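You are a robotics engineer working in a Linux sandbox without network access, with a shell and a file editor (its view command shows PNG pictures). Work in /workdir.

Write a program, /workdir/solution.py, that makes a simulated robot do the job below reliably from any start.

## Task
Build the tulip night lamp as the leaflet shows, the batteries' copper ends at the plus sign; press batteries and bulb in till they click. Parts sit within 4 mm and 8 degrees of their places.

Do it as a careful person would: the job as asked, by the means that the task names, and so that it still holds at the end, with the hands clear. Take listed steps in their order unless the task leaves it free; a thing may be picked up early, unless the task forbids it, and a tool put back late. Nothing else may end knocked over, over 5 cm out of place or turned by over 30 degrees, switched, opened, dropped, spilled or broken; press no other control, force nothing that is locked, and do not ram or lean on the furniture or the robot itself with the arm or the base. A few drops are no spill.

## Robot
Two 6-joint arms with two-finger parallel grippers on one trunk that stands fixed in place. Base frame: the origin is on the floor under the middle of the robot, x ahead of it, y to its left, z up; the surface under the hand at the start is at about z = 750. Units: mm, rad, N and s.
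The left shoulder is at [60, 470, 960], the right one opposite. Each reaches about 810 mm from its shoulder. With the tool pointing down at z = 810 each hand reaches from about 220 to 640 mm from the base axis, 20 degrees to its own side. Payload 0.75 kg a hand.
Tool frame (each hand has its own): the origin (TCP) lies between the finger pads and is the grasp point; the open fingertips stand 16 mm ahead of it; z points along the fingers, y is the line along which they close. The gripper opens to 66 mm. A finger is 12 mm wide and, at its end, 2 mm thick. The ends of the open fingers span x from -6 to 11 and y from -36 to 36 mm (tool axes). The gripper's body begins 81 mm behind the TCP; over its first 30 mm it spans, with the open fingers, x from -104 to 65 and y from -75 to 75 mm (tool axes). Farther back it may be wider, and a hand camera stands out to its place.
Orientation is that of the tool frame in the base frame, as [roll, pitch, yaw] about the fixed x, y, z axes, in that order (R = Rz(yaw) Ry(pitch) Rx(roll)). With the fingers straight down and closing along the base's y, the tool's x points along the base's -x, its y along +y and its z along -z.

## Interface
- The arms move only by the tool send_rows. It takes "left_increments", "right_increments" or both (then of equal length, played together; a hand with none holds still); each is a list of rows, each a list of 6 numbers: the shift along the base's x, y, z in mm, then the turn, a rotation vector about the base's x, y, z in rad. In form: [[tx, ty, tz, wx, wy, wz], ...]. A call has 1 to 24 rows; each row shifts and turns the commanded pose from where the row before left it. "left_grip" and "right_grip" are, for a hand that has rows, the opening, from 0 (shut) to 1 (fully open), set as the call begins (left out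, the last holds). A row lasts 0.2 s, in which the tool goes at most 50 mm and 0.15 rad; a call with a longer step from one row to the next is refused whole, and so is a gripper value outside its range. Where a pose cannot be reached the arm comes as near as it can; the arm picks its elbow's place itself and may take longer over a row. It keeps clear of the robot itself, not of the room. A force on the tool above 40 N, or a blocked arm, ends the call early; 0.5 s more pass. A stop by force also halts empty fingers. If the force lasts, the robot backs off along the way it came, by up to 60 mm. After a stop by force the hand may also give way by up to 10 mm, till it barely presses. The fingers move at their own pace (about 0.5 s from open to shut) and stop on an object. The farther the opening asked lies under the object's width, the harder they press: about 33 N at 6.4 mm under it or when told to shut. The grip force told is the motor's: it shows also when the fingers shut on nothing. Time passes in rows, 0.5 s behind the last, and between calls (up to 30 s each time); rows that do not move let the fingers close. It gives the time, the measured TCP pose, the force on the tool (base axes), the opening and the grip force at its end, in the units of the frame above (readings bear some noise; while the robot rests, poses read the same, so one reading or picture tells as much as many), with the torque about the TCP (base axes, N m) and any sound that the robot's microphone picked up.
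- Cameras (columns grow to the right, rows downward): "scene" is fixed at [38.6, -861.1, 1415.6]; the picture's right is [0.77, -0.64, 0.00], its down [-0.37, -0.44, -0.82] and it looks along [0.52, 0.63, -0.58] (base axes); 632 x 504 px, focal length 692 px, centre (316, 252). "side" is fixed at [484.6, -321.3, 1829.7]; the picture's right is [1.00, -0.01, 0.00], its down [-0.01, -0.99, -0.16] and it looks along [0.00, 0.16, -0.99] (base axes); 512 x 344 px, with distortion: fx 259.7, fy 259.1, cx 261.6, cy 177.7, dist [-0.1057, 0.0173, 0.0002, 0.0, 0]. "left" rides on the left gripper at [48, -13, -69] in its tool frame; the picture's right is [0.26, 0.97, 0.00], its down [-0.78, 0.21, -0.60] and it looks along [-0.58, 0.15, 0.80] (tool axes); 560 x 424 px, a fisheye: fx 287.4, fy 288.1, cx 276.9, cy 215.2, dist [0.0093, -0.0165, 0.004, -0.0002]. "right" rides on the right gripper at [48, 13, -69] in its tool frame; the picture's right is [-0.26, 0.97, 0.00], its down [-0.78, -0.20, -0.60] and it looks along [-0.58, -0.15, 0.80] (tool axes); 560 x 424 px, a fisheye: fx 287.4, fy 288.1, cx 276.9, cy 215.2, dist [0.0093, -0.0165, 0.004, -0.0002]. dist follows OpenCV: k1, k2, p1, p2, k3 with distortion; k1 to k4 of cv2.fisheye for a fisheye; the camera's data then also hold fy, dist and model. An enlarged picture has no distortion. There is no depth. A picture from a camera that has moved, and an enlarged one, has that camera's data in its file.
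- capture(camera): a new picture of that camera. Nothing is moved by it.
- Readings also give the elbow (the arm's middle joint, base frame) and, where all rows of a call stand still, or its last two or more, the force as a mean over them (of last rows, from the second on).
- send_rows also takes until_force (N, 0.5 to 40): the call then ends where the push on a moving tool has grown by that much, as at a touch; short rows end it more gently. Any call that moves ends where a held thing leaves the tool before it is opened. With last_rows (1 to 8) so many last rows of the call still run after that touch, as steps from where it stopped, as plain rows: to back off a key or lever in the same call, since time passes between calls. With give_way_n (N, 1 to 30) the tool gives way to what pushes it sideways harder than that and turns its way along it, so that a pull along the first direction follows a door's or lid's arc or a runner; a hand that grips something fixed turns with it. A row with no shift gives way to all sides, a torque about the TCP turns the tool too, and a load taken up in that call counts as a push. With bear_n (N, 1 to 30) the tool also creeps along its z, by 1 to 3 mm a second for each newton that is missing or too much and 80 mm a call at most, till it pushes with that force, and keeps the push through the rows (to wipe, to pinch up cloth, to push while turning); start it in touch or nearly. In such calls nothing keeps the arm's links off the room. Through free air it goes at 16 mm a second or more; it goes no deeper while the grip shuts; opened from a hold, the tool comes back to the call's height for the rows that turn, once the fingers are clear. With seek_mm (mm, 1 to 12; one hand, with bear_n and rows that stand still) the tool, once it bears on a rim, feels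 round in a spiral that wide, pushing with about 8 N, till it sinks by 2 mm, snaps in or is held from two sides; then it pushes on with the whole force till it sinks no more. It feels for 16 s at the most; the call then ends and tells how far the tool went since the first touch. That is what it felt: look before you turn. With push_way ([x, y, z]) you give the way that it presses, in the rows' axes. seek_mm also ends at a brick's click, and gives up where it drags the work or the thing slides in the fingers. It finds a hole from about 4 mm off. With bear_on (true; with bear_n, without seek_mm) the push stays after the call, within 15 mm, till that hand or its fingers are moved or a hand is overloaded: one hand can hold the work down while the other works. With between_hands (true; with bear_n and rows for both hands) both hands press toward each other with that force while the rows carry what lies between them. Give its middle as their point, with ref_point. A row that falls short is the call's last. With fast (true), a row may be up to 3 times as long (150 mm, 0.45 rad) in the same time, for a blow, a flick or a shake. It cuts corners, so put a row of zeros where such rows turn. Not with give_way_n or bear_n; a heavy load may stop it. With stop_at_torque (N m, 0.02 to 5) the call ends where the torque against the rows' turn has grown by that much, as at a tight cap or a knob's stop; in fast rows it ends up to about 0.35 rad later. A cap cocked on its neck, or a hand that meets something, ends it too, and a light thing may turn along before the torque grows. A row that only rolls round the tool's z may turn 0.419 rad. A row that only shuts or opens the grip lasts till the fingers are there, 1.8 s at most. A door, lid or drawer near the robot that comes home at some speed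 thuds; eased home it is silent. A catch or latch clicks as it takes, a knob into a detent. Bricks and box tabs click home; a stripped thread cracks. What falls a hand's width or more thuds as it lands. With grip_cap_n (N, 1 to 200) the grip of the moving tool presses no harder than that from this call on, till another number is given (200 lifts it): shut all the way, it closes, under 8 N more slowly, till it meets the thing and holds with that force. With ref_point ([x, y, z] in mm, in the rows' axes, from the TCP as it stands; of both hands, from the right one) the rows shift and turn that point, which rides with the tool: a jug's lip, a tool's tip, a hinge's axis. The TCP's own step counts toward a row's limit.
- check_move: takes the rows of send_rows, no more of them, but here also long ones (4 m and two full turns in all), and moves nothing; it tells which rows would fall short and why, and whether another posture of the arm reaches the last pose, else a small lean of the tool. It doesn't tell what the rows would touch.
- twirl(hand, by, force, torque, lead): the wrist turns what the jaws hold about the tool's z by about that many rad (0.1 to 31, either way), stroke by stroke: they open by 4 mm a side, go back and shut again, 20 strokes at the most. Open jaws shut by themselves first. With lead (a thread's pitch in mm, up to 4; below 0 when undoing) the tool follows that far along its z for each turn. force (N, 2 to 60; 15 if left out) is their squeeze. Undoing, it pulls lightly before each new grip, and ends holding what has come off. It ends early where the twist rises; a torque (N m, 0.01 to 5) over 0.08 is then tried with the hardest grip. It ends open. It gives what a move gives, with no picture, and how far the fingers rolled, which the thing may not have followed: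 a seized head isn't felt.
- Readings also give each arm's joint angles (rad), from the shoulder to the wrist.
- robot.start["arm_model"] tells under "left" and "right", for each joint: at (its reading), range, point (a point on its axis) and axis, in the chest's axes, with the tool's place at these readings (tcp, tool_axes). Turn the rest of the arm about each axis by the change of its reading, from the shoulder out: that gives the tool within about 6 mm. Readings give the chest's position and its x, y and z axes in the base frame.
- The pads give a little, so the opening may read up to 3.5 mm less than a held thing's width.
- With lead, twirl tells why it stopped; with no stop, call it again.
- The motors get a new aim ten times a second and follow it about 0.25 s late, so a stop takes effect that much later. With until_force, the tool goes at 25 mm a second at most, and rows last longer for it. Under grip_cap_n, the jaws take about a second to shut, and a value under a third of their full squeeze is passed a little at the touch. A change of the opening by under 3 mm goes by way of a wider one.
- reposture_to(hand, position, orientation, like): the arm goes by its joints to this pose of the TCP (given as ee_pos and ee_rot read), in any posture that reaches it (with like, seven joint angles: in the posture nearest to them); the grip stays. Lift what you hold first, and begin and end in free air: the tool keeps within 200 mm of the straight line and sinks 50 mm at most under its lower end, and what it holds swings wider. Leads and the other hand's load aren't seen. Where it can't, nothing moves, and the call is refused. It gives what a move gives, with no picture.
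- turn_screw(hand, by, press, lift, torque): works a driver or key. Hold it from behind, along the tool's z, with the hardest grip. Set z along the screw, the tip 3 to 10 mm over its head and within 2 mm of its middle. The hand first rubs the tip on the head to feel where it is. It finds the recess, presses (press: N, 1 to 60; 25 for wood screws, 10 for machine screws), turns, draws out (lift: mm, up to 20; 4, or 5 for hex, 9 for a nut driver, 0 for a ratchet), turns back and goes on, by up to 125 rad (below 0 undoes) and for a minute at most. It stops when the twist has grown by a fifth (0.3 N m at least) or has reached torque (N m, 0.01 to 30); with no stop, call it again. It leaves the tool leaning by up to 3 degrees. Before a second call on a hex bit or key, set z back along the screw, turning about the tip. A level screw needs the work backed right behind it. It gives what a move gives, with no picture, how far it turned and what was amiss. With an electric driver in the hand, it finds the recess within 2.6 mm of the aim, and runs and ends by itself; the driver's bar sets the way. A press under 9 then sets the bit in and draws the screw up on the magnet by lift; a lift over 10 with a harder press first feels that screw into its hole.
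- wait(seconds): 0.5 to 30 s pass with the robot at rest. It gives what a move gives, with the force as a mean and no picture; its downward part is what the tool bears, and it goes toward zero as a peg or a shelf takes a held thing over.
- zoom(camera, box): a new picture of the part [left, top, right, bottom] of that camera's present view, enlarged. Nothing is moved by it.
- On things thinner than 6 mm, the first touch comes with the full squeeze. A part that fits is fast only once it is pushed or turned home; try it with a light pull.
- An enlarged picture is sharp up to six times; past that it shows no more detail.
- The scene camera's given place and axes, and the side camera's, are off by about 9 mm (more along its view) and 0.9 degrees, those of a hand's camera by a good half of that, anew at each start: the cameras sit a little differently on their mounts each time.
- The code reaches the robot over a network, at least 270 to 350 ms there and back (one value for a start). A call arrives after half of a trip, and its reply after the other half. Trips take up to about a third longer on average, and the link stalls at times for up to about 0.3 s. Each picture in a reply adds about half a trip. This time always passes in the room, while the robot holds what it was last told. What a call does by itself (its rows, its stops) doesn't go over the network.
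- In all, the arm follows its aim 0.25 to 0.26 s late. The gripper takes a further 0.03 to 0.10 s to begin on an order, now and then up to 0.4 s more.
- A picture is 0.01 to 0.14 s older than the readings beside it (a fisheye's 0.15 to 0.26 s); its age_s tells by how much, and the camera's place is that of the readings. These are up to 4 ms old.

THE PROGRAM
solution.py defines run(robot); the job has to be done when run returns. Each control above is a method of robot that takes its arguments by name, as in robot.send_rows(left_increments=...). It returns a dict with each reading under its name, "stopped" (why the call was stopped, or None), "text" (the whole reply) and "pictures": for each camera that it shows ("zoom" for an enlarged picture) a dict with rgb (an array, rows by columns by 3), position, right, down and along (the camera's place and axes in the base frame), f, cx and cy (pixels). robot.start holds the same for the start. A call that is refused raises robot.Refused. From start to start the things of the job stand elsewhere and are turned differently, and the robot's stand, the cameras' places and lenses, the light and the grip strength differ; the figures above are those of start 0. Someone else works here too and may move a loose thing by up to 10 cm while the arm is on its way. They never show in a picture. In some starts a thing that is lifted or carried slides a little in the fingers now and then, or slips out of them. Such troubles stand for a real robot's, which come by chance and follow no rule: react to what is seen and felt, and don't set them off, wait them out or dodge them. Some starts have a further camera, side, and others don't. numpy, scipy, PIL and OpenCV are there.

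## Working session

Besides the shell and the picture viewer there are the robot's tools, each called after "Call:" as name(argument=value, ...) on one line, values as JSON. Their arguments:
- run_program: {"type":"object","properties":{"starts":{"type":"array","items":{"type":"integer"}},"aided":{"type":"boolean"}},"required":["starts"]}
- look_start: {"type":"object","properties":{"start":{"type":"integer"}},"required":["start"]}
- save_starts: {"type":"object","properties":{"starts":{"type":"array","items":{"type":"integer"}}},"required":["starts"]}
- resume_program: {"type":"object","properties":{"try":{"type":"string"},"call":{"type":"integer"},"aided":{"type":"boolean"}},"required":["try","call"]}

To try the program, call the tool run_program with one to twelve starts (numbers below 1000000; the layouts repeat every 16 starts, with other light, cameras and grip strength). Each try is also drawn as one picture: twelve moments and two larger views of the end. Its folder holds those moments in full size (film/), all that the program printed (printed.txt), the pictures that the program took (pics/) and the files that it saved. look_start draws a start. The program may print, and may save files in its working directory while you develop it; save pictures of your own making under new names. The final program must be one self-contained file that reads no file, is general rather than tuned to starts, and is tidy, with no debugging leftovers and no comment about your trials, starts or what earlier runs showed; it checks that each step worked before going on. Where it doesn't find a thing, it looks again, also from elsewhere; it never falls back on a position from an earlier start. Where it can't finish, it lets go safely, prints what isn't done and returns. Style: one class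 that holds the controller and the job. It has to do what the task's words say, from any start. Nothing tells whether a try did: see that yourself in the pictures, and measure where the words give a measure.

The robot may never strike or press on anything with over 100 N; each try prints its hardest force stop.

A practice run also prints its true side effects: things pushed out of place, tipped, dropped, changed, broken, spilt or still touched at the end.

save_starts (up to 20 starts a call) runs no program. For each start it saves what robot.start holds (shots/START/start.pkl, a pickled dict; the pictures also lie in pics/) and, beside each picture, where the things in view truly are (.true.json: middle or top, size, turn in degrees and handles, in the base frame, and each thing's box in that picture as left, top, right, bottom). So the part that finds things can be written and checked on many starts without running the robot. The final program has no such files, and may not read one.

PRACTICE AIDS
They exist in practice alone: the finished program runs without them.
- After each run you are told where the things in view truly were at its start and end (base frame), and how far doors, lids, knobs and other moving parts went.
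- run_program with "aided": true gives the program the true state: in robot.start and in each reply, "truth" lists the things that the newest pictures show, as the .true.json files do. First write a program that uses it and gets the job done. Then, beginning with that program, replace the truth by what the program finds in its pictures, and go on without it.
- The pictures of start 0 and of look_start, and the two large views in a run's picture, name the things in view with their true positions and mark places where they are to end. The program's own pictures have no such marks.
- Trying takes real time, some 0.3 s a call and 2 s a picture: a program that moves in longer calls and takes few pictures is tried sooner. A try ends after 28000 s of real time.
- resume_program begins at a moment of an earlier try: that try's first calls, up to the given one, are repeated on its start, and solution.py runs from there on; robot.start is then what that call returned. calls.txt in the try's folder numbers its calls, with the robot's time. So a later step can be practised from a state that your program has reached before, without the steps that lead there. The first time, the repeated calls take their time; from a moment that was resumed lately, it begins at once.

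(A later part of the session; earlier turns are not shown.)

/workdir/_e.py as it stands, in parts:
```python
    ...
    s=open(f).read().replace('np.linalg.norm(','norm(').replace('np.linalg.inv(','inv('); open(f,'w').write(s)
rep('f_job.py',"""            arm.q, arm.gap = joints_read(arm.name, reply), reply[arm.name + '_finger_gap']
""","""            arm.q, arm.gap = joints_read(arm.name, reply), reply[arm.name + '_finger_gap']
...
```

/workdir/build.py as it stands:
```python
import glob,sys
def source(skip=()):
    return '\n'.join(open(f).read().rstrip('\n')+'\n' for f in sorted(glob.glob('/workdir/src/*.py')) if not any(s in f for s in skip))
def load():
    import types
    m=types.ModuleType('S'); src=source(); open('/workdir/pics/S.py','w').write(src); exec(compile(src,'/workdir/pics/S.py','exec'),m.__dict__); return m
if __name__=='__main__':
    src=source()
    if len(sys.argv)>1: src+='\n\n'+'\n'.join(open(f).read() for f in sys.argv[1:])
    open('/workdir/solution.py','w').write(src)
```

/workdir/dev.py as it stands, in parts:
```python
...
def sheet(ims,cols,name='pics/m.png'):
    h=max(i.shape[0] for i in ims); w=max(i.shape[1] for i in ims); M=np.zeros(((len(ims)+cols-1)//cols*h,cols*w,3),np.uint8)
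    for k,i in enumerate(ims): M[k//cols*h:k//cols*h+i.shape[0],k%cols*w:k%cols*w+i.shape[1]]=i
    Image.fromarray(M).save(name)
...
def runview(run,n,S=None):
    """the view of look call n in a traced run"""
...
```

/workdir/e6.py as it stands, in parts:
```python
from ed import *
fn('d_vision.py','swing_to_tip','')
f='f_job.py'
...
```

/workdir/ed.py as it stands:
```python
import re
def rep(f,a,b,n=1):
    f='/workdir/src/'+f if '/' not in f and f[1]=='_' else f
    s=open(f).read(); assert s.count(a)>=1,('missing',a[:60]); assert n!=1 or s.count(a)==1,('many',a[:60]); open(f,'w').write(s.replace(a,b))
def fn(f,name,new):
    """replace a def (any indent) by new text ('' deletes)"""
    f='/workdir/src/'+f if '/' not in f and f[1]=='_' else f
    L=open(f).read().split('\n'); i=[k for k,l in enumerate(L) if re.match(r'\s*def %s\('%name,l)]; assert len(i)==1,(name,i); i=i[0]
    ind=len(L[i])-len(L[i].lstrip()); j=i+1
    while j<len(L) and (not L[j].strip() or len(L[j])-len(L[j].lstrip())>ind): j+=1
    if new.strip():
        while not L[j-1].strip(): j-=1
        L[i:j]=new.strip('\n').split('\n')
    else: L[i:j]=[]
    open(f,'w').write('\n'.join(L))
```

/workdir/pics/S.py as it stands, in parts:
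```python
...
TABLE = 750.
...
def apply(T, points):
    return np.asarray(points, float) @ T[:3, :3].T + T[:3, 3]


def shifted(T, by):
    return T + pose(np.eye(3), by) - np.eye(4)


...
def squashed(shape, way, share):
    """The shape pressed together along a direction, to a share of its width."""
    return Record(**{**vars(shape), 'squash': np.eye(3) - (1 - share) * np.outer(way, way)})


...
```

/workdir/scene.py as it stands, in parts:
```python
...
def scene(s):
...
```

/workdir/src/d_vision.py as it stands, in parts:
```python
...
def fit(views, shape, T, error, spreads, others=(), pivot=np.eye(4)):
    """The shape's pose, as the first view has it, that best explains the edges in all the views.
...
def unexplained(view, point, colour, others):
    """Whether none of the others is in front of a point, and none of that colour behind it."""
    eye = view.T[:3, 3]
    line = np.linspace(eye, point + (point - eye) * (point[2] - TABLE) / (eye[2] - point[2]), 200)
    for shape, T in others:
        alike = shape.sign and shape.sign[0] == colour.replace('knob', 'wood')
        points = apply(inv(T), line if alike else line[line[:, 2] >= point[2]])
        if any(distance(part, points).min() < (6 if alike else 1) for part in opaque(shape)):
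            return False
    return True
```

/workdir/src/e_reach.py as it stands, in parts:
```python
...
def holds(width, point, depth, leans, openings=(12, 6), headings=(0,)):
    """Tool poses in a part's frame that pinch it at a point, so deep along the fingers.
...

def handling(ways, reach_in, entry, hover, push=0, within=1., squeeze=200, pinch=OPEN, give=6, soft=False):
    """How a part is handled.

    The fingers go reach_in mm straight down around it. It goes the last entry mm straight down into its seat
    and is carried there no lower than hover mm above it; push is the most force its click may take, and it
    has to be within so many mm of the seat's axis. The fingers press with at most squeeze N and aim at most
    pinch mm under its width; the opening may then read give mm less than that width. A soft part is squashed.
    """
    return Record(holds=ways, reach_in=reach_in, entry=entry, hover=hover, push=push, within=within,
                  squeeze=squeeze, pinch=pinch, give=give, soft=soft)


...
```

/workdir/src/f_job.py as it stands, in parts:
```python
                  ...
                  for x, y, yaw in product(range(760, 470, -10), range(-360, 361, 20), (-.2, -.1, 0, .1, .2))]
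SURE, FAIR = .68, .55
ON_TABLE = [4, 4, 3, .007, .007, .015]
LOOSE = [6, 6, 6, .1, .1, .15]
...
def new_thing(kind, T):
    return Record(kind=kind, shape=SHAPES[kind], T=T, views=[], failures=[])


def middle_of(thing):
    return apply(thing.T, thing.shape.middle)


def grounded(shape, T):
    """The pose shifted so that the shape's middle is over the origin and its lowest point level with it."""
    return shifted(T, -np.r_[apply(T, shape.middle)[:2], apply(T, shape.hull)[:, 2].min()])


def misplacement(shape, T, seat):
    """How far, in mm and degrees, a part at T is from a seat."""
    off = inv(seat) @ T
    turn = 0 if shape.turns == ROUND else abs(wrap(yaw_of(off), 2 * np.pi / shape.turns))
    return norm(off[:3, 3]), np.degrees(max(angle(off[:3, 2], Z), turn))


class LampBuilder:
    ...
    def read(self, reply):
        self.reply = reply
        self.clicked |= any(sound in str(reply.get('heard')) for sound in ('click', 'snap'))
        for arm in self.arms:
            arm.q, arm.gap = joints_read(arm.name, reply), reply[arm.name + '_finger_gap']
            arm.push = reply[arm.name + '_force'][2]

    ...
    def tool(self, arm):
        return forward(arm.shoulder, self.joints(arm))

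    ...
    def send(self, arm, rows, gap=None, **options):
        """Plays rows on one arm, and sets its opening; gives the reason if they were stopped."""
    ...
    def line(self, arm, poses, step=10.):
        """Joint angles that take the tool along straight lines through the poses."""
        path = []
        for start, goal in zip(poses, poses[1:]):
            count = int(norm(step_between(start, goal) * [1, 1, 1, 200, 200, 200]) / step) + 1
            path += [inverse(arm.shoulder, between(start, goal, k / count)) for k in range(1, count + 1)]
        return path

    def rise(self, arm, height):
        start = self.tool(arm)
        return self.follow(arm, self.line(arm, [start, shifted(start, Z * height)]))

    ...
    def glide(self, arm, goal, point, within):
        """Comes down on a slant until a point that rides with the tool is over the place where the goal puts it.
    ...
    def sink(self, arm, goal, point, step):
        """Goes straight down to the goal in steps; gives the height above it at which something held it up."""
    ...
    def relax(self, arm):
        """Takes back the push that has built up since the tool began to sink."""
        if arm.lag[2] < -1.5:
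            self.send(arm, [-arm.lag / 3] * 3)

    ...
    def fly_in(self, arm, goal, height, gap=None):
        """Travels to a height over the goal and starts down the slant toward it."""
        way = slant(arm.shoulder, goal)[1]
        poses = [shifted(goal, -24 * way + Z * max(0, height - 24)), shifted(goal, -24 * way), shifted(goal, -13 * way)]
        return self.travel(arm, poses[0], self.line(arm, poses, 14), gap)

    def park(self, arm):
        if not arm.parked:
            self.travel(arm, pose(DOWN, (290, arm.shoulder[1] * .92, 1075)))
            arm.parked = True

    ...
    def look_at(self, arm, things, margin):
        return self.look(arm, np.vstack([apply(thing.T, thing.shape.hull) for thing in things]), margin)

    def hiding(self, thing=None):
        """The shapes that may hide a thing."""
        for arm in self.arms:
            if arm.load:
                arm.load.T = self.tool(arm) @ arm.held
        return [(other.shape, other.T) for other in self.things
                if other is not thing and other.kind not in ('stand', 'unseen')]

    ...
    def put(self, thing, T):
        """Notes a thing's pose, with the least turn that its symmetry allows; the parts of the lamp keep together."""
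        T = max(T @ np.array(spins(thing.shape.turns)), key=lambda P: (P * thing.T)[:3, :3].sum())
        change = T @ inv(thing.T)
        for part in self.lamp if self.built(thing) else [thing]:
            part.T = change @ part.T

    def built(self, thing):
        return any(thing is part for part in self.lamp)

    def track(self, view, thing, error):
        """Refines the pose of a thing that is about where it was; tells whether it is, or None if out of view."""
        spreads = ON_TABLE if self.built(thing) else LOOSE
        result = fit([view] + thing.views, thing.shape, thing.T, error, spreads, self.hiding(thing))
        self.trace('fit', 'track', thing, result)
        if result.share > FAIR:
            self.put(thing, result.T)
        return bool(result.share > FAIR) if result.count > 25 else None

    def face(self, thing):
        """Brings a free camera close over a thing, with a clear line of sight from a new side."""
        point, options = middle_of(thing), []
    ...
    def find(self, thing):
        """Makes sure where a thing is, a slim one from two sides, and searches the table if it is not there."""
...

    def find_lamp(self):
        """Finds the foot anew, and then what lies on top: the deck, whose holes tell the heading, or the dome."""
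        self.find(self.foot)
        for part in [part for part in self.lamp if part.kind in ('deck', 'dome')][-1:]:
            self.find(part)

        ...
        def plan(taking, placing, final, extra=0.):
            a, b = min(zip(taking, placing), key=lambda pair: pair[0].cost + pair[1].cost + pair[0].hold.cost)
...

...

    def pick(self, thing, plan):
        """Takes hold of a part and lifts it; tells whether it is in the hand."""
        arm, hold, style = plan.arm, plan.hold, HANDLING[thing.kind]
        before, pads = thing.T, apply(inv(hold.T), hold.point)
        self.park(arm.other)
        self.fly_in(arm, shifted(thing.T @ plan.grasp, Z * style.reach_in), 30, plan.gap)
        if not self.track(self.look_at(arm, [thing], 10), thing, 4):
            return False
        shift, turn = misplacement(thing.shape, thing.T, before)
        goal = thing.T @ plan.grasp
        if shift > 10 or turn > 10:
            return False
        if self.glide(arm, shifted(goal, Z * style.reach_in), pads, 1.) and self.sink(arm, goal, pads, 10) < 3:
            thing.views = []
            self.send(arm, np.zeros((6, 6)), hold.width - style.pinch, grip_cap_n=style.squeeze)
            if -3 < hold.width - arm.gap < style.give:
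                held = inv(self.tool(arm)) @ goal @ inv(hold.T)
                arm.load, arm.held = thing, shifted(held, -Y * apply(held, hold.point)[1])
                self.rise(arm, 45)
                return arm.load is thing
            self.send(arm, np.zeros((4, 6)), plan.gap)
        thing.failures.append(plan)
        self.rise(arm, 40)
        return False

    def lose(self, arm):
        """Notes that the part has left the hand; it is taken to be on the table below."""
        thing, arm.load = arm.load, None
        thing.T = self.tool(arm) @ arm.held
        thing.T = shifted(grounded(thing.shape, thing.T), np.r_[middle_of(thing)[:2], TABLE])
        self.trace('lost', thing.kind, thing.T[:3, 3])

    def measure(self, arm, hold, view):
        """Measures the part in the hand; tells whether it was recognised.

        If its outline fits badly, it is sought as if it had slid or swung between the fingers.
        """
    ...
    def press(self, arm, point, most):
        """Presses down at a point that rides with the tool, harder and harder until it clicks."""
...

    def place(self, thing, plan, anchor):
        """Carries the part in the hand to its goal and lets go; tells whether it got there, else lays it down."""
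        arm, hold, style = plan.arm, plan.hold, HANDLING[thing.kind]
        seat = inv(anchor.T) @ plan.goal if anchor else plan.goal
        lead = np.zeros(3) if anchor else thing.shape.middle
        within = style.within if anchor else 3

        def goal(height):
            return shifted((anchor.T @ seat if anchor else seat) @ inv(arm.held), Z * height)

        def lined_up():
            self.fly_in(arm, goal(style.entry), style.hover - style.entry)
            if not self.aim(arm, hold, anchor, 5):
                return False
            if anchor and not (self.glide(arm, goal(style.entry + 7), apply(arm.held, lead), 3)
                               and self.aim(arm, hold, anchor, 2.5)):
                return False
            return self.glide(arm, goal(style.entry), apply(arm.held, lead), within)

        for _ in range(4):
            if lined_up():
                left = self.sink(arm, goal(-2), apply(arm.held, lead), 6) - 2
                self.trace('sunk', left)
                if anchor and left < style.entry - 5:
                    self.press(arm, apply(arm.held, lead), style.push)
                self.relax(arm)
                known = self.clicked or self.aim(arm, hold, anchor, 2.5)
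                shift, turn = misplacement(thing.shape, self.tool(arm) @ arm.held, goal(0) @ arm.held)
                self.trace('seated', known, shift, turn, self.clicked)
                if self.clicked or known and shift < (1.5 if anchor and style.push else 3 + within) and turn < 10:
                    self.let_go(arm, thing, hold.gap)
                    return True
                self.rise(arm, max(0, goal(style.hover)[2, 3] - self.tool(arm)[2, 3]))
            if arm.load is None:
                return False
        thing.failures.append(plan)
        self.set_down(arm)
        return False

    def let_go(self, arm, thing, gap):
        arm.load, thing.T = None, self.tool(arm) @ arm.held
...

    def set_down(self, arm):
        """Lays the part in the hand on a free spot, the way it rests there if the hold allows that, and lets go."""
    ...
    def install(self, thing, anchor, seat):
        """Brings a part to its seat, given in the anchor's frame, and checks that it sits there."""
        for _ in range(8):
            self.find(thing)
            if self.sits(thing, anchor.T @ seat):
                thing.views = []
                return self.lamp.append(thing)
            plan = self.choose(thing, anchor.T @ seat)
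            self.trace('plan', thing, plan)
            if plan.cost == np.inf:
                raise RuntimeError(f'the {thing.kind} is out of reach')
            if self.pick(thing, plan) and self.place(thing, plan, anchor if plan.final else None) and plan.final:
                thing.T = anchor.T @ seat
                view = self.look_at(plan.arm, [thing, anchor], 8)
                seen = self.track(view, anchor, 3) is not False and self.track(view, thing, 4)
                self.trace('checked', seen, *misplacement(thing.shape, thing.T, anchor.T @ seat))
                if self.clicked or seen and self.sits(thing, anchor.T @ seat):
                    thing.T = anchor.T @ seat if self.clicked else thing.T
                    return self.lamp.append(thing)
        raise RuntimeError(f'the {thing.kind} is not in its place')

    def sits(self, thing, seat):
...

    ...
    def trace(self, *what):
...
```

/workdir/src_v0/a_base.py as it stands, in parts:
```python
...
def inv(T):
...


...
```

```bash
cd /workdir; python3 - <<'E'
import sys; sys.path.insert(0,'/workdir')
from ed import *
s=open('src/e_reach.py').read()
i=s.index('def handling(')
s=s[:i]+'''def handling(ways, reach_in, entry, hover, mouth=0, stop=-2, push=0, within=1., squeeze=200, shut=0., give=6,
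             soft=False):
    """How a part is handled.

    The fingers go reach_in mm straight down around it. It is carried to its seat no lower than hover mm above it,
    begins to enclose other parts at the height mouth, goes straight down from the height entry and is aimed at
    the height stop. push is the most force its click may take, and it has to be within so many mm of the seat's
    axis. The fingers press with at most squeeze N and shut to a share of its width; the opening may then read
    give mm less than that width. A soft part is squashed.
    """
    return Record(holds=ways, reach_in=reach_in, entry=entry, hover=hover, mouth=mouth, stop=stop, push=push,
                  within=within, squeeze=squeeze, shut=shut, give=give, soft=soft)


def battery_holds():
    return [hold for tilt, depth in ((0, 11), (15, 12), (30, 13.5), (45, 15))
            for hold in holds(14, Z * 0, depth, {lean + way * tilt: (tilt / 25) ** 2
                                                 for lean in (-90, 90) for way in (-1, 1)})]


def ring_holds():
    """The ring is pinched across its tube, beside the bow, or less well across tube and bow."""
    return [hold for tilt, depth, cost in ((0, 9, 0), (15, 10.5, .2), (30, 12.5, 2))
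            for width, y, headings, extra in ((27, 2.5, (90, 270), 0), (37, -5, (0, 180), 2.5))
            for hold in holds(width, np.array([0, y, 8]), depth, {-tilt: 1.5 * cost + extra, tilt: cost + extra},
                              headings=headings)]


BULB_LEANS = {45: 1, 55: 0, 65: .2, 75: 1, 90: 1.5, 110: 1, 130: 2, -45: 4, -60: 3, -75: 2.5, -90: 1.5, -110: 1, -130: 2}
HANDLING = {
    'battery': handling(battery_holds(), 14, 14, 45, push=30, within=.6),
    'deck': handling(holds(55.6, Z * 16, 10, {0: .3, 12: 0, 24: .5, 36: 2}, (11,), range(0, 120, 15)), 18, 16, 40),
    'bulb': handling(holds(16, Z * 35, 12.5, BULB_LEANS), 14, 17, 42, push=30),
    'tulip': handling(holds(25, Z * 91, 7, {0: .6, 15: .1, 25: 0, 35: .2, 45: .8, 55: 2, 70: 4}, (11, 5)),
                      26, 26, 62, squeeze=12, give=17, soft=True),
    'dome': handling(holds(15.8, Z * 157, 7, {0: 1, 12: .3, 22: 0, 32: .4, 42: 1.5}, (20,)), 22, 12, 138,
                     mouth=114, within=1.2),
    'ring': handling(ring_holds(), 16, 28, 52, stop=1, within=.7, squeeze=5, shut=.925, soft=True),
}
'''
open('src/e_reach.py','w').write(s)
rep('f_job.py',"SURE, FAIR = .68, .55","SURE, FAIR, GONE = .68, .55, .25")
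rep('f_job.py',"T=T, views=[], failures=[])","T=T, seat=T, views=[], failures=[])")
fn('f_job.py','track','''
    def track(self, view, thing, error):
        """Refines the pose of a thing that is about where it was; tells whether it is, or None if in doubt."""
        spreads = ON_TABLE if self.built(thing) else LOOSE
        result = fit([view] + thing.views, thing.shape, thing.T, error, spreads, self.hiding(thing))
        self.trace('fit', 'track', thing, result)
        if result.share > FAIR:
            self.put(thing, result.T)
            return True
        return False if result.share < GONE and result.count > 25 else None
''')
fn('f_job.py','pick','''
    def grip(self, arm, style, gap):
        """Brings the fingers to an opening, once more if they were halted on their way."""
        for _ in range(2):
            if not self.send(arm, np.zeros((6, 6)), gap, grip_cap_n=style.squeeze):
                return

    def pick(self, thing, plan):
        """Takes hold of a part and lifts it; tells whether it is in the hand."""
        arm, hold, style = plan.arm, plan.hold, HANDLING[thing.kind]
        before, pads = thing.T, apply(inv(hold.T), hold.point)
        self.park(arm.other)
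        free = not self.fly_in(arm, shifted(thing.T @ plan.grasp, Z * style.reach_in), 30, plan.gap)
        if free and not self.track(self.look_at(arm, [thing], 10), thing, 4):
            plan.cost = .5
        elif max(misplacement(thing.shape, thing.T, before)) > 10:
            return False
        goal = thing.T @ plan.grasp
        if self.glide(arm, shifted(goal, Z * style.reach_in), pads, 1.) and self.sink(arm, goal, pads, 10) < 3:
            pass
''')
fn('f_job.py','pick','''
    def pick(self, thing, plan):
        """Takes hold of a part and lifts it; tells whether it is in the hand."""
        arm, hold, style = plan.arm, plan.hold, HANDLING[thing.kind]
        before, pads = thing.T, apply(inv(hold.T), hold.point)
        self.park(arm.other)
        stopped = self.fly_in(arm, shifted(thing.T @ plan.grasp, Z * style.reach_in), 30, plan.gap)
        seen = not stopped and self.track(self.look_at(arm, [thing], 10), thing, 4)
        if not stopped and (seen is False or max(misplacement(thing.shape, thing.T, before)) > 10):
            return False
        goal = thing.T @ plan.grasp
        if seen and self.glide(arm, shifted(goal, Z * style.reach_in), pads, 1.) and self.sink(arm, goal, pads, 10) < 3:
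            thing.views = []
            self.grip(arm, style, hold.width * style.shut)
            if -3 < hold.width - arm.gap < style.give:
                held = inv(self.tool(arm)) @ goal @ inv(hold.T)
                arm.load, arm.held = thing, shifted(held, -Y * apply(held, hold.point)[1])
                self.rise(arm, 45)
                self.aim(arm, hold)
                if arm.load:
                    return True
            self.send(arm, np.zeros((4, 6)), plan.gap)
        thing.failures.append(plan)
        self.rise(arm, 40)
        return False
''')
fn('f_job.py','lose','''
    def lose(self, arm):
        """Notes that the part has left the hand; it is taken to be on its seat or on the table, whichever is below."""
        thing, arm.load = arm.load, None
        thing.T = self.tool(arm) @ arm.held
        if norm((thing.T - thing.seat)[:2, 3]) < 10:
            thing.T = thing.seat
        else:
            thing.T = shifted(grounded(thing.shape, thing.T), np.r_[middle_of(thing)[:2], TABLE])
        self.trace('lost', thing.kind, thing.T[:3, 3])
''')
fn('f_job.py','aim','''
    def aim(self, arm, hold, anchor=None, error=2.5):
        """Looks at the part in the hand and at the anchor below it; tells whether both are where they should be.

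        An anchor that is hard to see is trusted, and one that is gone is sought with the free hand. For a lightly
        held part that is not recognised the fingers feel, by shutting further.
        """
        if arm.load is None:
            return False
        self.hiding()
        view, style = self.look_at(arm, [arm.load] + [anchor] * bool(anchor), 8), HANDLING[arm.load.kind]
        if anchor and self.track(view, anchor, error) is False:
            self.rise(arm, style.hover)
            self.find_lamp(arm)
        elif self.measure(arm, hold, view):
            return True
        elif style.shut:
            self.grip(arm, style, 0)
            self.grip(arm, style, hold.width * style.shut)
        return False
''')
fn('f_job.py','find_lamp','''
    def find_lamp(self, busy):
        """Has the other arm find the foot anew, and then the dome or else the deck, whose holes tell the heading."""
        self.find(self.foot)
        for part in [part for part in self.lamp if part.kind in ('deck', 'dome')][-1:]:
            self.find(part)
        self.park(busy.other)
''')
fn('f_job.py','place','''
    def place(self, thing, plan, anchor):
        """Carries the part in the hand to its goal and lets go; tells whether it got there, else lays it down.

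        The goal is a seat on the anchor or, with no anchor, a spot on the table.
        """
        arm, hold, style = plan.arm, plan.hold, HANDLING[thing.kind]
        seat = inv(anchor.T) @ plan.goal if anchor else plan.goal

        def goal(height):
            return shifted((anchor.T @ seat if anchor else seat) @ inv(arm.held), Z * height)

        def lead():
            return apply(arm.held, np.zeros(3) if anchor else thing.shape.middle)

        def over_spot():
            stopped = self.fly_in(arm, goal(style.entry), 30)
            self.aim(arm, hold)
            return not stopped and arm.load and self.glide(arm, goal(style.entry), lead(), 3)

        def over_seat():
            top = style.mouth or style.entry
            if self.fly_in(arm, goal(top), style.hover - top) or not self.aim(arm, hold, anchor, 5):
                return False
            if style.mouth and not (self.glide(arm, goal(top), lead(), 3)
                                    and self.sink(arm, goal(style.entry + 20), lead(), 16) < 3
                                    and self.aim(arm, hold, anchor, 4)):
                return False
            return (self.glide(arm, goal(style.entry + 7), lead(), 3) and self.aim(arm, hold, anchor)
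                    and self.glide(arm, goal(style.entry), lead(), style.within))

        for attempt in range(4):
            if over_seat() if anchor else over_spot():
                left = self.sink(arm, goal(style.stop), lead(), 6) + style.stop
                self.trace('sunk', left)
                if anchor and left < style.entry - 5:
                    self.press(arm, lead(), style.push)
                self.relax(arm)
                known = self.clicked or self.aim(arm, hold, anchor) or arm.load and not anchor
                shift, turn = misplacement(thing.shape, self.tool(arm) @ arm.held, goal(0) @ arm.held)
                self.trace('seated', known, shift, turn, self.clicked)
                if self.clicked or known and turn < 10 and shift < (6 if not anchor else 1.5 if style.push else 4):
                    self.let_go(arm, thing, hold.gap)
                    return True
            self.rise(arm, max(0, goal(style.hover)[2, 3] - self.tool(arm)[2, 3]))
            if arm.load is None:
                return False
            if anchor and attempt == 1:
                self.find_lamp(arm)
        thing.failures.append(plan)
        self.set_down(arm)
        return False
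''')
rep('f_job.py','''            self.find(thing)
            if self.sits(thing, anchor.T @ seat):''','''            thing.seat = anchor.T @ seat
            self.find(thing)
            if self.sits(thing, anchor.T @ seat):''')
rep('d_vision.py',"line[line[:, 2] >= point[2]]","line[line[:, 2] >= point[2] + 15]")
E
grep -n "pinch" src/*.py
```

```text
src/e_reach.py:109:    """Tool poses in a part's frame that pinch it at a point, so deep along the fingers.
src/e_reach.py:143:    """The ring is pinched across its tube, beside the bow, or less well across tube and bow."""
src/f_job.py:615:        pinch, across = apply(thing.T, hold.point), self.tool(arm)[:3, 1]
src/f_job.py:619:            starts = [shifted(swung(thing.T, pinch, across * a), Z * z) for a in (-.06, .06) for z in (-6, 0, 6)]
src/f_job.py:622:            starts = search(view, shape, [swung(thing.T, pinch, across * a) for a in np.arange(-8, 9) * .08], 9, 3)
```

```bash
cd /workdir; sed -i 's/within=.7, squeeze=5,/within=.7, squeeze=8,/' src/e_reach.py; cat scene.py; grep -n "=== install bulb" -A70 runs/021_start24/log.txt | cut -c1-170 | head -110
```

```text
from dev import *
KIND={'wooden lamp foot':'foot','green moss deck':'deck','pink chenille tulip':'tulip','clear dome':'dome','pink bow ring':'ring','teal battery':'battery','plug-in bulb':'bulb','tulip board':'board'}
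def truths(s):
    T={}
    for f in glob.glob(f'shots/{s}/pics/*.true.json'):
        for t in json.load(open(f))['things']: T[t['name'],tuple(t['centre'])]=t
    return list(T.values())
def scene(s):
    b=builder(s); b.things=b.things[:1]; b.floor=762
    for t in truths(s):
        k=KIND.get(t['name'],'leaflet' if 'leaflet' in t['name'] else None); c=np.array(t['centre']); R=rot(Z*np.radians(t['yaw']))
        if k is None: continue
        if k=='leaflet': T=pose(rot(Z*np.radians(t['yaw']+90)),(*c[:2],750))@pose(p=X*-121.5)
        elif k=='battery': T=pose(frame(R@X,Z),c)
        elif k=='bulb': R=frame(R@[0,-1,.09],Z); T=pose(R,c-R@Z*23)
        elif k=='ring': T=pose(R,np.r_[(c+R@Y*5)[:2],t['foot_top_z'][0]+1])
        else: T=pose(R,np.r_[c[:2],t['foot_top_z'][0]])
        b.things.append(new_thing(k,T))
    b.foot=b.of_kind('foot')[0]; b.lamp=[b.foot]; b.board=b.of_kind('board')[0]
    if not b.of_kind('leaflet'): b.things.append(new_thing('leaflet',pose(p=(max(600,b.foot.T[0,3]+65),-80,750))))
    return b
def lean_of(h): return np.degrees(np.arctan2(-h.T[2,0],-h.T[2,2]))
if __name__=='__main__':
  for s in map(int,sys.argv[1:]):
    b=scene(s); o=f'{s}:'; t0=time.time()
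    def go(k,anchor,seat):
        global o
        if not [t for t in b.of_kind(k) if all(t is not p for p in b.lamp)]: o+=' (no %s)'%k; return new_thing(k,anchor.T@seat)
        t=b.loose(k); g=anchor.T@seat; p=b.choose(t,g)
        o+=f' {k[:3]} '+('%s%.1f/%.0f'%(p.arm.name[0],p.cost,lean_of(p.hold)) if p.cost<np.inf else 'inf')+('' if p.final else '*')
        if p.cost>9 and p.cost<np.inf:
            tool=(t.T@p.grasp)[None]; bl=arm_balls(p.arm.shoulder,tool,gripper(p.arm.name,round(p.gap)))[0]
            o+='(g%.0f s%.1f'%(p.gap,strain(p.arm.shoulder,tool)[0])+''.join(' %s %.1f r%.0f'%(x.kind,(r:=room(bl,[x],0)-.2*bl[:,3]).min(),bl[r.argmin(),3]) for x in b.besides(t) if (room(bl,[x],0)-.2*bl[:,3]).min()<1)+')'
        t.T=g; b.lamp.append(t); return t
    for y in (-21,21): go('battery',b.foot,pose(frame(X,Z),(0,y,19.2)))
    d=go('deck',b.foot,pose(p=Z*30)); go('bulb',d,pose(p=Z*10))
    for h in sorted(DECK_HOLES, key=lambda hole: -np.linalg.norm(apply(d.T, hole) - SHOULDERS['right'])): go('tulip',d,pose(p=h+Z*4))
    d=go('dome',b.foot,pose(p=Z*34)); go('ring',d,pose(p=Z*143)); print(o,'%.0fs'%(time.time()-t0),flush=True)
228:[225 573s] === install bulb
229-[227 580s] fit find bulb 0.82 moved [-5.   2.8  3.3 -0.3  1.6 -1.4] vs [-1.6  3.  -1.9]
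230-[231 595s] fit track bulb 0.65 moved [ 0.2 -0.8  0.9 -0.3  1.3 -0.1] vs [-1.3  2.2 -1.5]
231-[231 595s] plan bulb [520.  -31.9 753.4] right cost 30.2 via [ 385.5 -199.5  755.2] lean 110 gap 22
232-[232 604s]     mv r [  21.3   29.9  -26.    25.6   36.7 -121.4] -> [551.  -31.7 790.7] F [-6.  -6.   2.1] gap 22.4
233-[233 604s] fit track bulb 0.81 moved [-0.9  0.3  0.   0.  -0.1  0. ] vs [-2.2  2.5 -1.4]
234-[234 608s]     mv r [ 0.7  2.4 -2.2  1.9 -3.3 -0.7] -> [551.7 -30.2 788.3] F [-7.1 -6.5  1.7] gap 22.4
235-[235 609s]     mv r [-0.5  2.  -3.4  0.   0.   0. ] -> [551.  -27.8 785. ] F [-5.1 -5.   2.1] gap 22.4
236-[236 610s]     mv r [-0.1  0.6 -8.3  0.   0.   0. ] -> [552.7 -26.4 781. ] F [-6.6 -6.2  5.2] gap 22.4
237-[237 612s]     mv r [ 2.9  2.7 62.5  1.  -1.2  0.1] -> [550.1 -27.4 807.8] F [-0.3 -0.6 -3.2] gap 22.4
238-[237 612s] picked False
239-[239 616s] fit find bulb 0.81 moved [ 0.2  0.4 -0.9  0.3 -0.9 -0.1] vs [-2.   2.9 -1.9]
240-[242 629s] fit track bulb 0.63 moved [ 0.7 -0.7  0.6 -0.2  0.8  0.1] vs [-1.3  2.2 -1.7]
241-[242 629s] plan bulb [520.1 -31.9 753.1] right cost 31.1 via [ 385.5 -199.5  755.2] lean 110 gap 28
242-[243 639s]     mv r [  22.2   33.6  -42.    26.2   37.  -127.3] -> [550.3 -41.2 813.8] F [ 8.   4.8 -1.1] gap 28.0
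243-[244 642s]     mv r [  22.2   33.6  -42.    26.2   37.  -127.3] -> [553.2 -30.8 792.9] F [-2.4 -2.8  1.2] gap 28.0
244-[245 642s] fit track bulb 0.80 moved [-1.4 -0.  -0.5  0.  -0.1 -0. ] vs [-2.7  2.2 -2.1]
245-[246 645s]     mv r [-1.9  0.9 -5.   1.9 -3.2 -0.9] -> [549.  -32.1 785.8] F [-5.5 -5.9  2. ] gap 28.0
246-[247 646s]     mv r [ 1.8  3.7 -1.7  0.   0.   0. ] -> [551.9 -26.9 785.6] F [-7.3 -6.2  1.4] gap 28.0
247-[248 648s]     mv r [-0.6 -3.   2.3  0.1  0.2  0.3] -> [550.3 -31.5 786.1] F [-4.6 -3.3  1.1] gap 28.0
248-[249 650s]     mv r [ 0.6  3.  -1.7  0.   0.   0. ] -> [552.5 -28.4 786.3] F [-6.2 -7.   1.1] gap 28.0
249-[250 651s]     mv r [-1.2 -1.4  1.5 -0.1  0.1 -0. ] -> [551.4 -29.9 785.6] F [-1.8 -1.7  0.9] gap 28.0
250-[251 652s]     mv r [-0.9  2.5 -3.8  0.   0.   0. ] -> [549.9 -27.5 783.7] F [-6.1 -5.4  2.2] gap 28.0
251-[252 654s]     mv r [ 0.6  0.  -8.   0.   0.   0. ] -> [551.3 -25.6 781.1] F [-5.7 -5.4  4.7] gap 28.0
252-[253 656s]     mv r [ 2.9  2.7 62.5  1.  -1.2  0.1] -> [549.5 -24.7 808.7] F [-1.5  0.2 -3.1] gap 28.0
253-[253 656s] picked False
254-[255 659s] fit find bulb 0.84 moved [ 0.6  0.6  0.5  0.2 -0.6 -0.1] vs [-2.1  2.7 -1.4]
255-[258 669s] fit track bulb 0.46 moved [ 0.5 -0.5  0.3 -0.2  0.9  0. ] vs [-1.6  2.2 -1.5]
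256-[260 669s] fit detect bulb 0.58 moved [-0.1 -6.1 -4.   0.1 -0.7 14.9] vs [-1.3  2.3 -0.7]
257-[261 669s] fit detect bulb 0.30 moved [  64.1   21.1    1.6    0.9    0.1 -150.8] vs [-5.9  2.7  4.4]
258-[263 679s] fit find bulb 0.78 moved [ 1.  -0.1 -0.  -0.   0.1 -0.3] vs [-1.   2.5 -1.5]
259-[267 692s] fit track bulb 0.80 moved [-1.5 -0.5 -0.1 -0.2  0.4  0.3] vs [-2.5  2.1 -1.8]
260-[267 692s] plan bulb [518.8 -31.9 753. ] right cost 34.9 via [ 385.5 -199.5  755.2] lean 110 gap 28
261-[268 700s]     mv r [  28.7   15.6 -118.5   15.   -15.7   18.5] -> [552.6 -36.  801.4] F [-5.8 -5.7  2.4] gap 28.1
262-[269 700s] fit track bulb 0.78 moved [ 0.1  0.5  0.2  0.  -0.1 -0. ] vs [-2.4  2.6 -1.5]
263-[270 703s]     mv r [ -1.3   6.6 -13.   -1.2  -0.2   1.3] -> [550.4 -28.3 787.5] F [-6.2 -6.2  2.2] gap 28.1
264-[271 705s]     mv r [ 0.4  0.9 -4.5  0.   0.   0. ] -> [551.  -28.2 782.3] F [-6.3 -5.5  1.8] gap 28.1
265-[272 706s]     mv r [-0.3  1.2 -7.   0.   0.   0. ] -> [552.  -26.2 779.8] F [-5.8 -6.2  3.3] gap 28.1
266-[273 708s]     mv r [ 2.9  2.8 62.5  1.  -1.2  0.1] -> [549.7 -26.1 807.3] F [-1.   0.1 -4.1] gap 28.1
267-[273 708s] picked False
268-[275 713s] fit find bulb 0.83 moved [ 0.4  0.3  0.1  0.1 -0.4  0.2] vs [-2.   2.9 -1.2]
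269-[278 726s] fit track bulb 0.57 moved [ 0.7 -0.6 -0.2 -0.1  0.5 -0. ] vs [-1.2  2.4 -1.7]
270-[278 726s] plan bulb [520.1 -31.8 753.1] right cost 33.3 via [ 385.5 -199.5  755.2] lean 110 gap 22
271-[279 735s]     mv r [ 15.7  53.9 -41.3  -1.3  23.8 -84.7] -> [550.  -32.4 787.9] F [-5.2 -4.   1.1] gap 21.5
272-[280 735s] fit track bulb 0.83 moved [-0.8  0.1 -0.2 -0.  -0.2 -0. ] vs [-2.   2.4 -1.8]
273-[281 738s]     mv r [ 1.8  3.   0.3  1.9 -2.5 -0.8] -> [551.4 -30.1 788.1] F [-5.9 -5.2  1.6] gap 21.5
274-[282 740s]     mv r [-0.   2.  -3.9  0.   0.   0. ] -> [550.8 -27.3 784.2] F [-4.9 -5.6  2.7] gap 21.5
275-[283 741s]     mv r [ 0.2  0.  -8.1  0.   0.   0. ] -> [552.7 -25.8 779.3] F [-6.2 -4.7  4. ] gap 21.5
276-[284 742s]     mv r [-1.4 -1.4 -5.6  0.   0.   0. ] -> [552.3 -26.  774.9] F [3.2 1.4 2.8] gap 21.5
277-[285 744s]     mv r [ 3.1  2.9 62.5  1.  -1.2  0.1] -> [547.5 -28.  802.4] F [ 0.2 -0.2 -3.1] gap 21.5
278-[285 744s] picked False
279-[287 748s] fit find bulb 0.83 moved [ 0.3  0.2 -1.  -0.1 -1.   2.9] vs [-2.1  2.7 -2.4]
280-[290 759s] fit track bulb 0.85 moved [ 0.6 -1.   1.6 -0.5  1.2  0.5] vs [-1.5  1.9 -1.3]
281-[290 759s] plan bulb [520.2 -32.5 753.5] right cost 31.3 via [ 385.5 -199.5  755.2] lean 110 gap 28
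282-[291 769s]     mv r [  26.9   26.2  -30.8   28.1   46.5 -148.2] -> [548.4 -41.  805.6] F [10.2  7.5 -2.2] gap 27.7
283-[292 772s]     mv r [  26.9   26.2  -30.8   28.1   46.5 -148.2] -> [554.3 -31.2 793.1] F [-8.6 -6.5  1.1] gap 27.7
284-[293 772s] fit track bulb 0.80 moved [-1.2 -0.  -0.5  0.1 -0.2 -0.1] vs [-2.7  1.9 -1.8]
285-[294 776s]     mv r [-2.6  1.9 -5.   1.  -4.6 -1.3] -> [553.5 -29.7 787.5] F [-0.9 -1.5  1. ] gap 27.7
286-[295 777s]     mv r [-3.2  3.5 -5.4  0.   0.   0. ] -> [551.6 -24.5 786. ] F [0.3 0.8 2.3] gap 27.7
287-[296 779s]     mv r [-0.8 -3.2  2.4 -0.1  1.2  0. ] -> [547.2 -29.6 784.5] F [-6.4 -5.8  2.5] gap 27.7
288-[297 780s]     mv r [ 3.5  3.3 -2.   0.   0.   0. ] -> [551.7 -25.5 784. ] F [-7.8 -6.1  1.8] gap 27.7
289-[298 782s]     mv r [-1.2 -0.6 -7.9  0.   0.   0. ] -> [551.4 -25.8 777.2] F [-2.4 -2.4  1.9] gap 27.7
290-[299 783s]     mv r [-0.9 -0.3 -9.1  0.   0.   0. ] -> [552.4 -25.7 771.4] F [ 0.2 -1.3  5.4] gap 27.7
291-[300 785s]     mv r [ 3.6  2.3 62.4  0.7 -1.4  0.3] -> [548.5 -27.8 796.6] F [-0.8  0.5 -3.7] gap 27.7
292-[300 785s] picked False
293-[302 791s] fit find bulb 0.87 moved [ 0.8  0.7  1.2 -0.1  0.3  0.2] vs [-2.   2.7 -0.7]
294-[305 802s] fit track bulb 0.49 moved [-0.3 -0.7 -0.8 -0.1  0.3 -0. ] vs [-2.3  1.9 -1.6]
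295-[307 802s] fit detect bulb 0.54 moved [-0.8 -6.5 -6.2 -0.2 -1.6 17.5] vs [-2.3  3.1 -2.6]
296-[308 802s] fit detect bulb 0.33 moved [ 11.1  32.1  -5.2  -0.2  -0.1 -43. ] vs [-320.3  162.1   -2.1]
297-[309 802s] fit detect bulb 0.36 moved [  5.5  23.6   8.7  -0.1   0.3 -43. ] vs [-280.8  126.    11.7]
298-[311 816s] fit find bulb 0.76 moved [ 0.1 -0.4 -0.9  0.2 -0.5 -0.4] vs [-1.8  2.1 -1.3]
```

```bash
cd /workdir; OMP_NUM_THREADS=1 python3 scene.py 8 0 6 10 7 13 2>&1; cat > b17.py <<'E'
from dev import *
ims=[cv2.resize(runview('021_start24',n).rgb,(420,420)) for n in (227,231,233,245,269)]
p=np.array(Image.open('shots/8/pics/'+sorted(__import__('os').listdir('shots/8/pics'))[0].replace('.json','.png').replace('.true','')).convert('RGB'))
import glob
f=[x for x in glob.glob('shots/8/pics/*scene.png')][0]; ims.append(cv2.resize(np.array(Image.open(f).convert('RGB')),(526,420)))
sheet(ims,3)
E
python3 b17.py
```

```text
8: bat l18.7/-90*(g20 s0.0 board -0.5 r1) bat r0.4/90 dec r0.2/12 bul r29.1/110*(g28 s0.8 tulip -4.9 r14) tul r4.1/45 tul r0.5/35 tul r0.0/25 dom r0.0/22 rin r3.1/30 5s
0: bat l5.1/-75* bat r1.7/75 dec r0.1/12 bul r0.6/55 tul r2.3/45 tul r0.3/35 tul r0.2/25 dom r0.5/32 rin r100.6/30*(g49 s0.7 dome -20.4 r14) 3s
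6: bat l9.5/90*(g26 s0.0) bat r17.6/-45*(g53 s1.8) dec r0.1/12 bul r6.5/75 tul r1.3/45 tul r0.1/25 tul r0.1/25 dom r0.5/32 rin r1.9/-15 8s
10: bat l24.2/-135*(g26 s2.2) bat r1.7/90 dec r0.2/12 bul r0.9/55 tul r1.2/35 tul r0.1/25 tul r0.1/25 dom r0.4/32 rin l5.9/15* 3s
7: bat l6.9/-90* bat r3.2/-90 dec r0.3/12 bul r0.9/55 tul r0.3/35 tul r0.0/25 tul r0.2/25 dom r0.2/22 rin r0.9/-15 4s
13: bat l4.7/-75* bat r0.5/-90 dec r0.3/-0 bul l5.5/110* tul l3.6/55 tul l1.5/45 tul r0.0/25 dom r0.0/22 rin r0.4/-0 4s
```

View /workdir/pics/m.png

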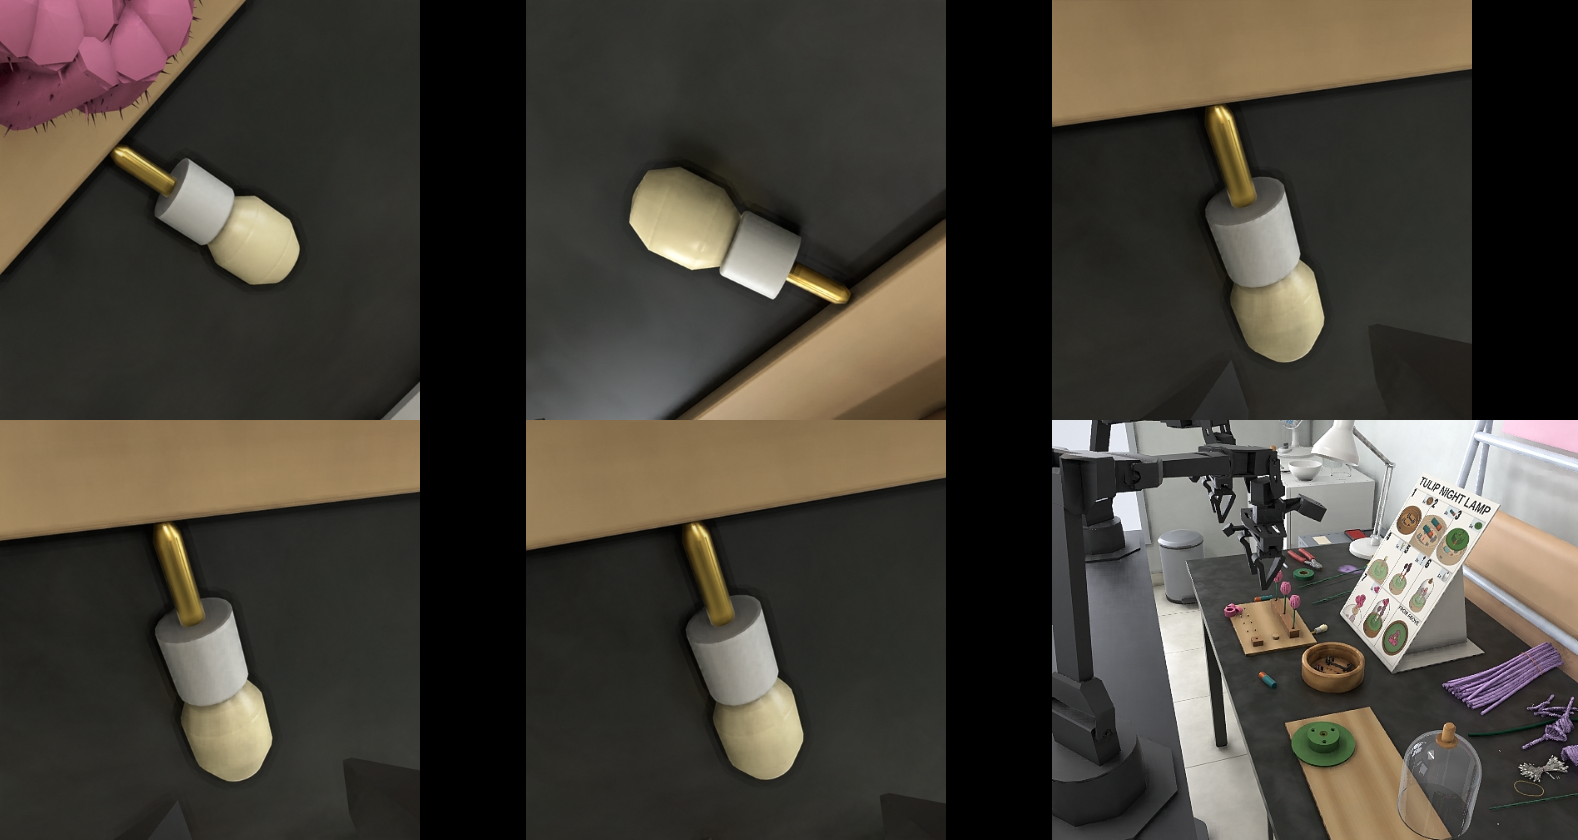

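```bash
cd /workdir; python3 build.py trace.py && python3 -m py_compile solution.py
```

```text
(no output)
```

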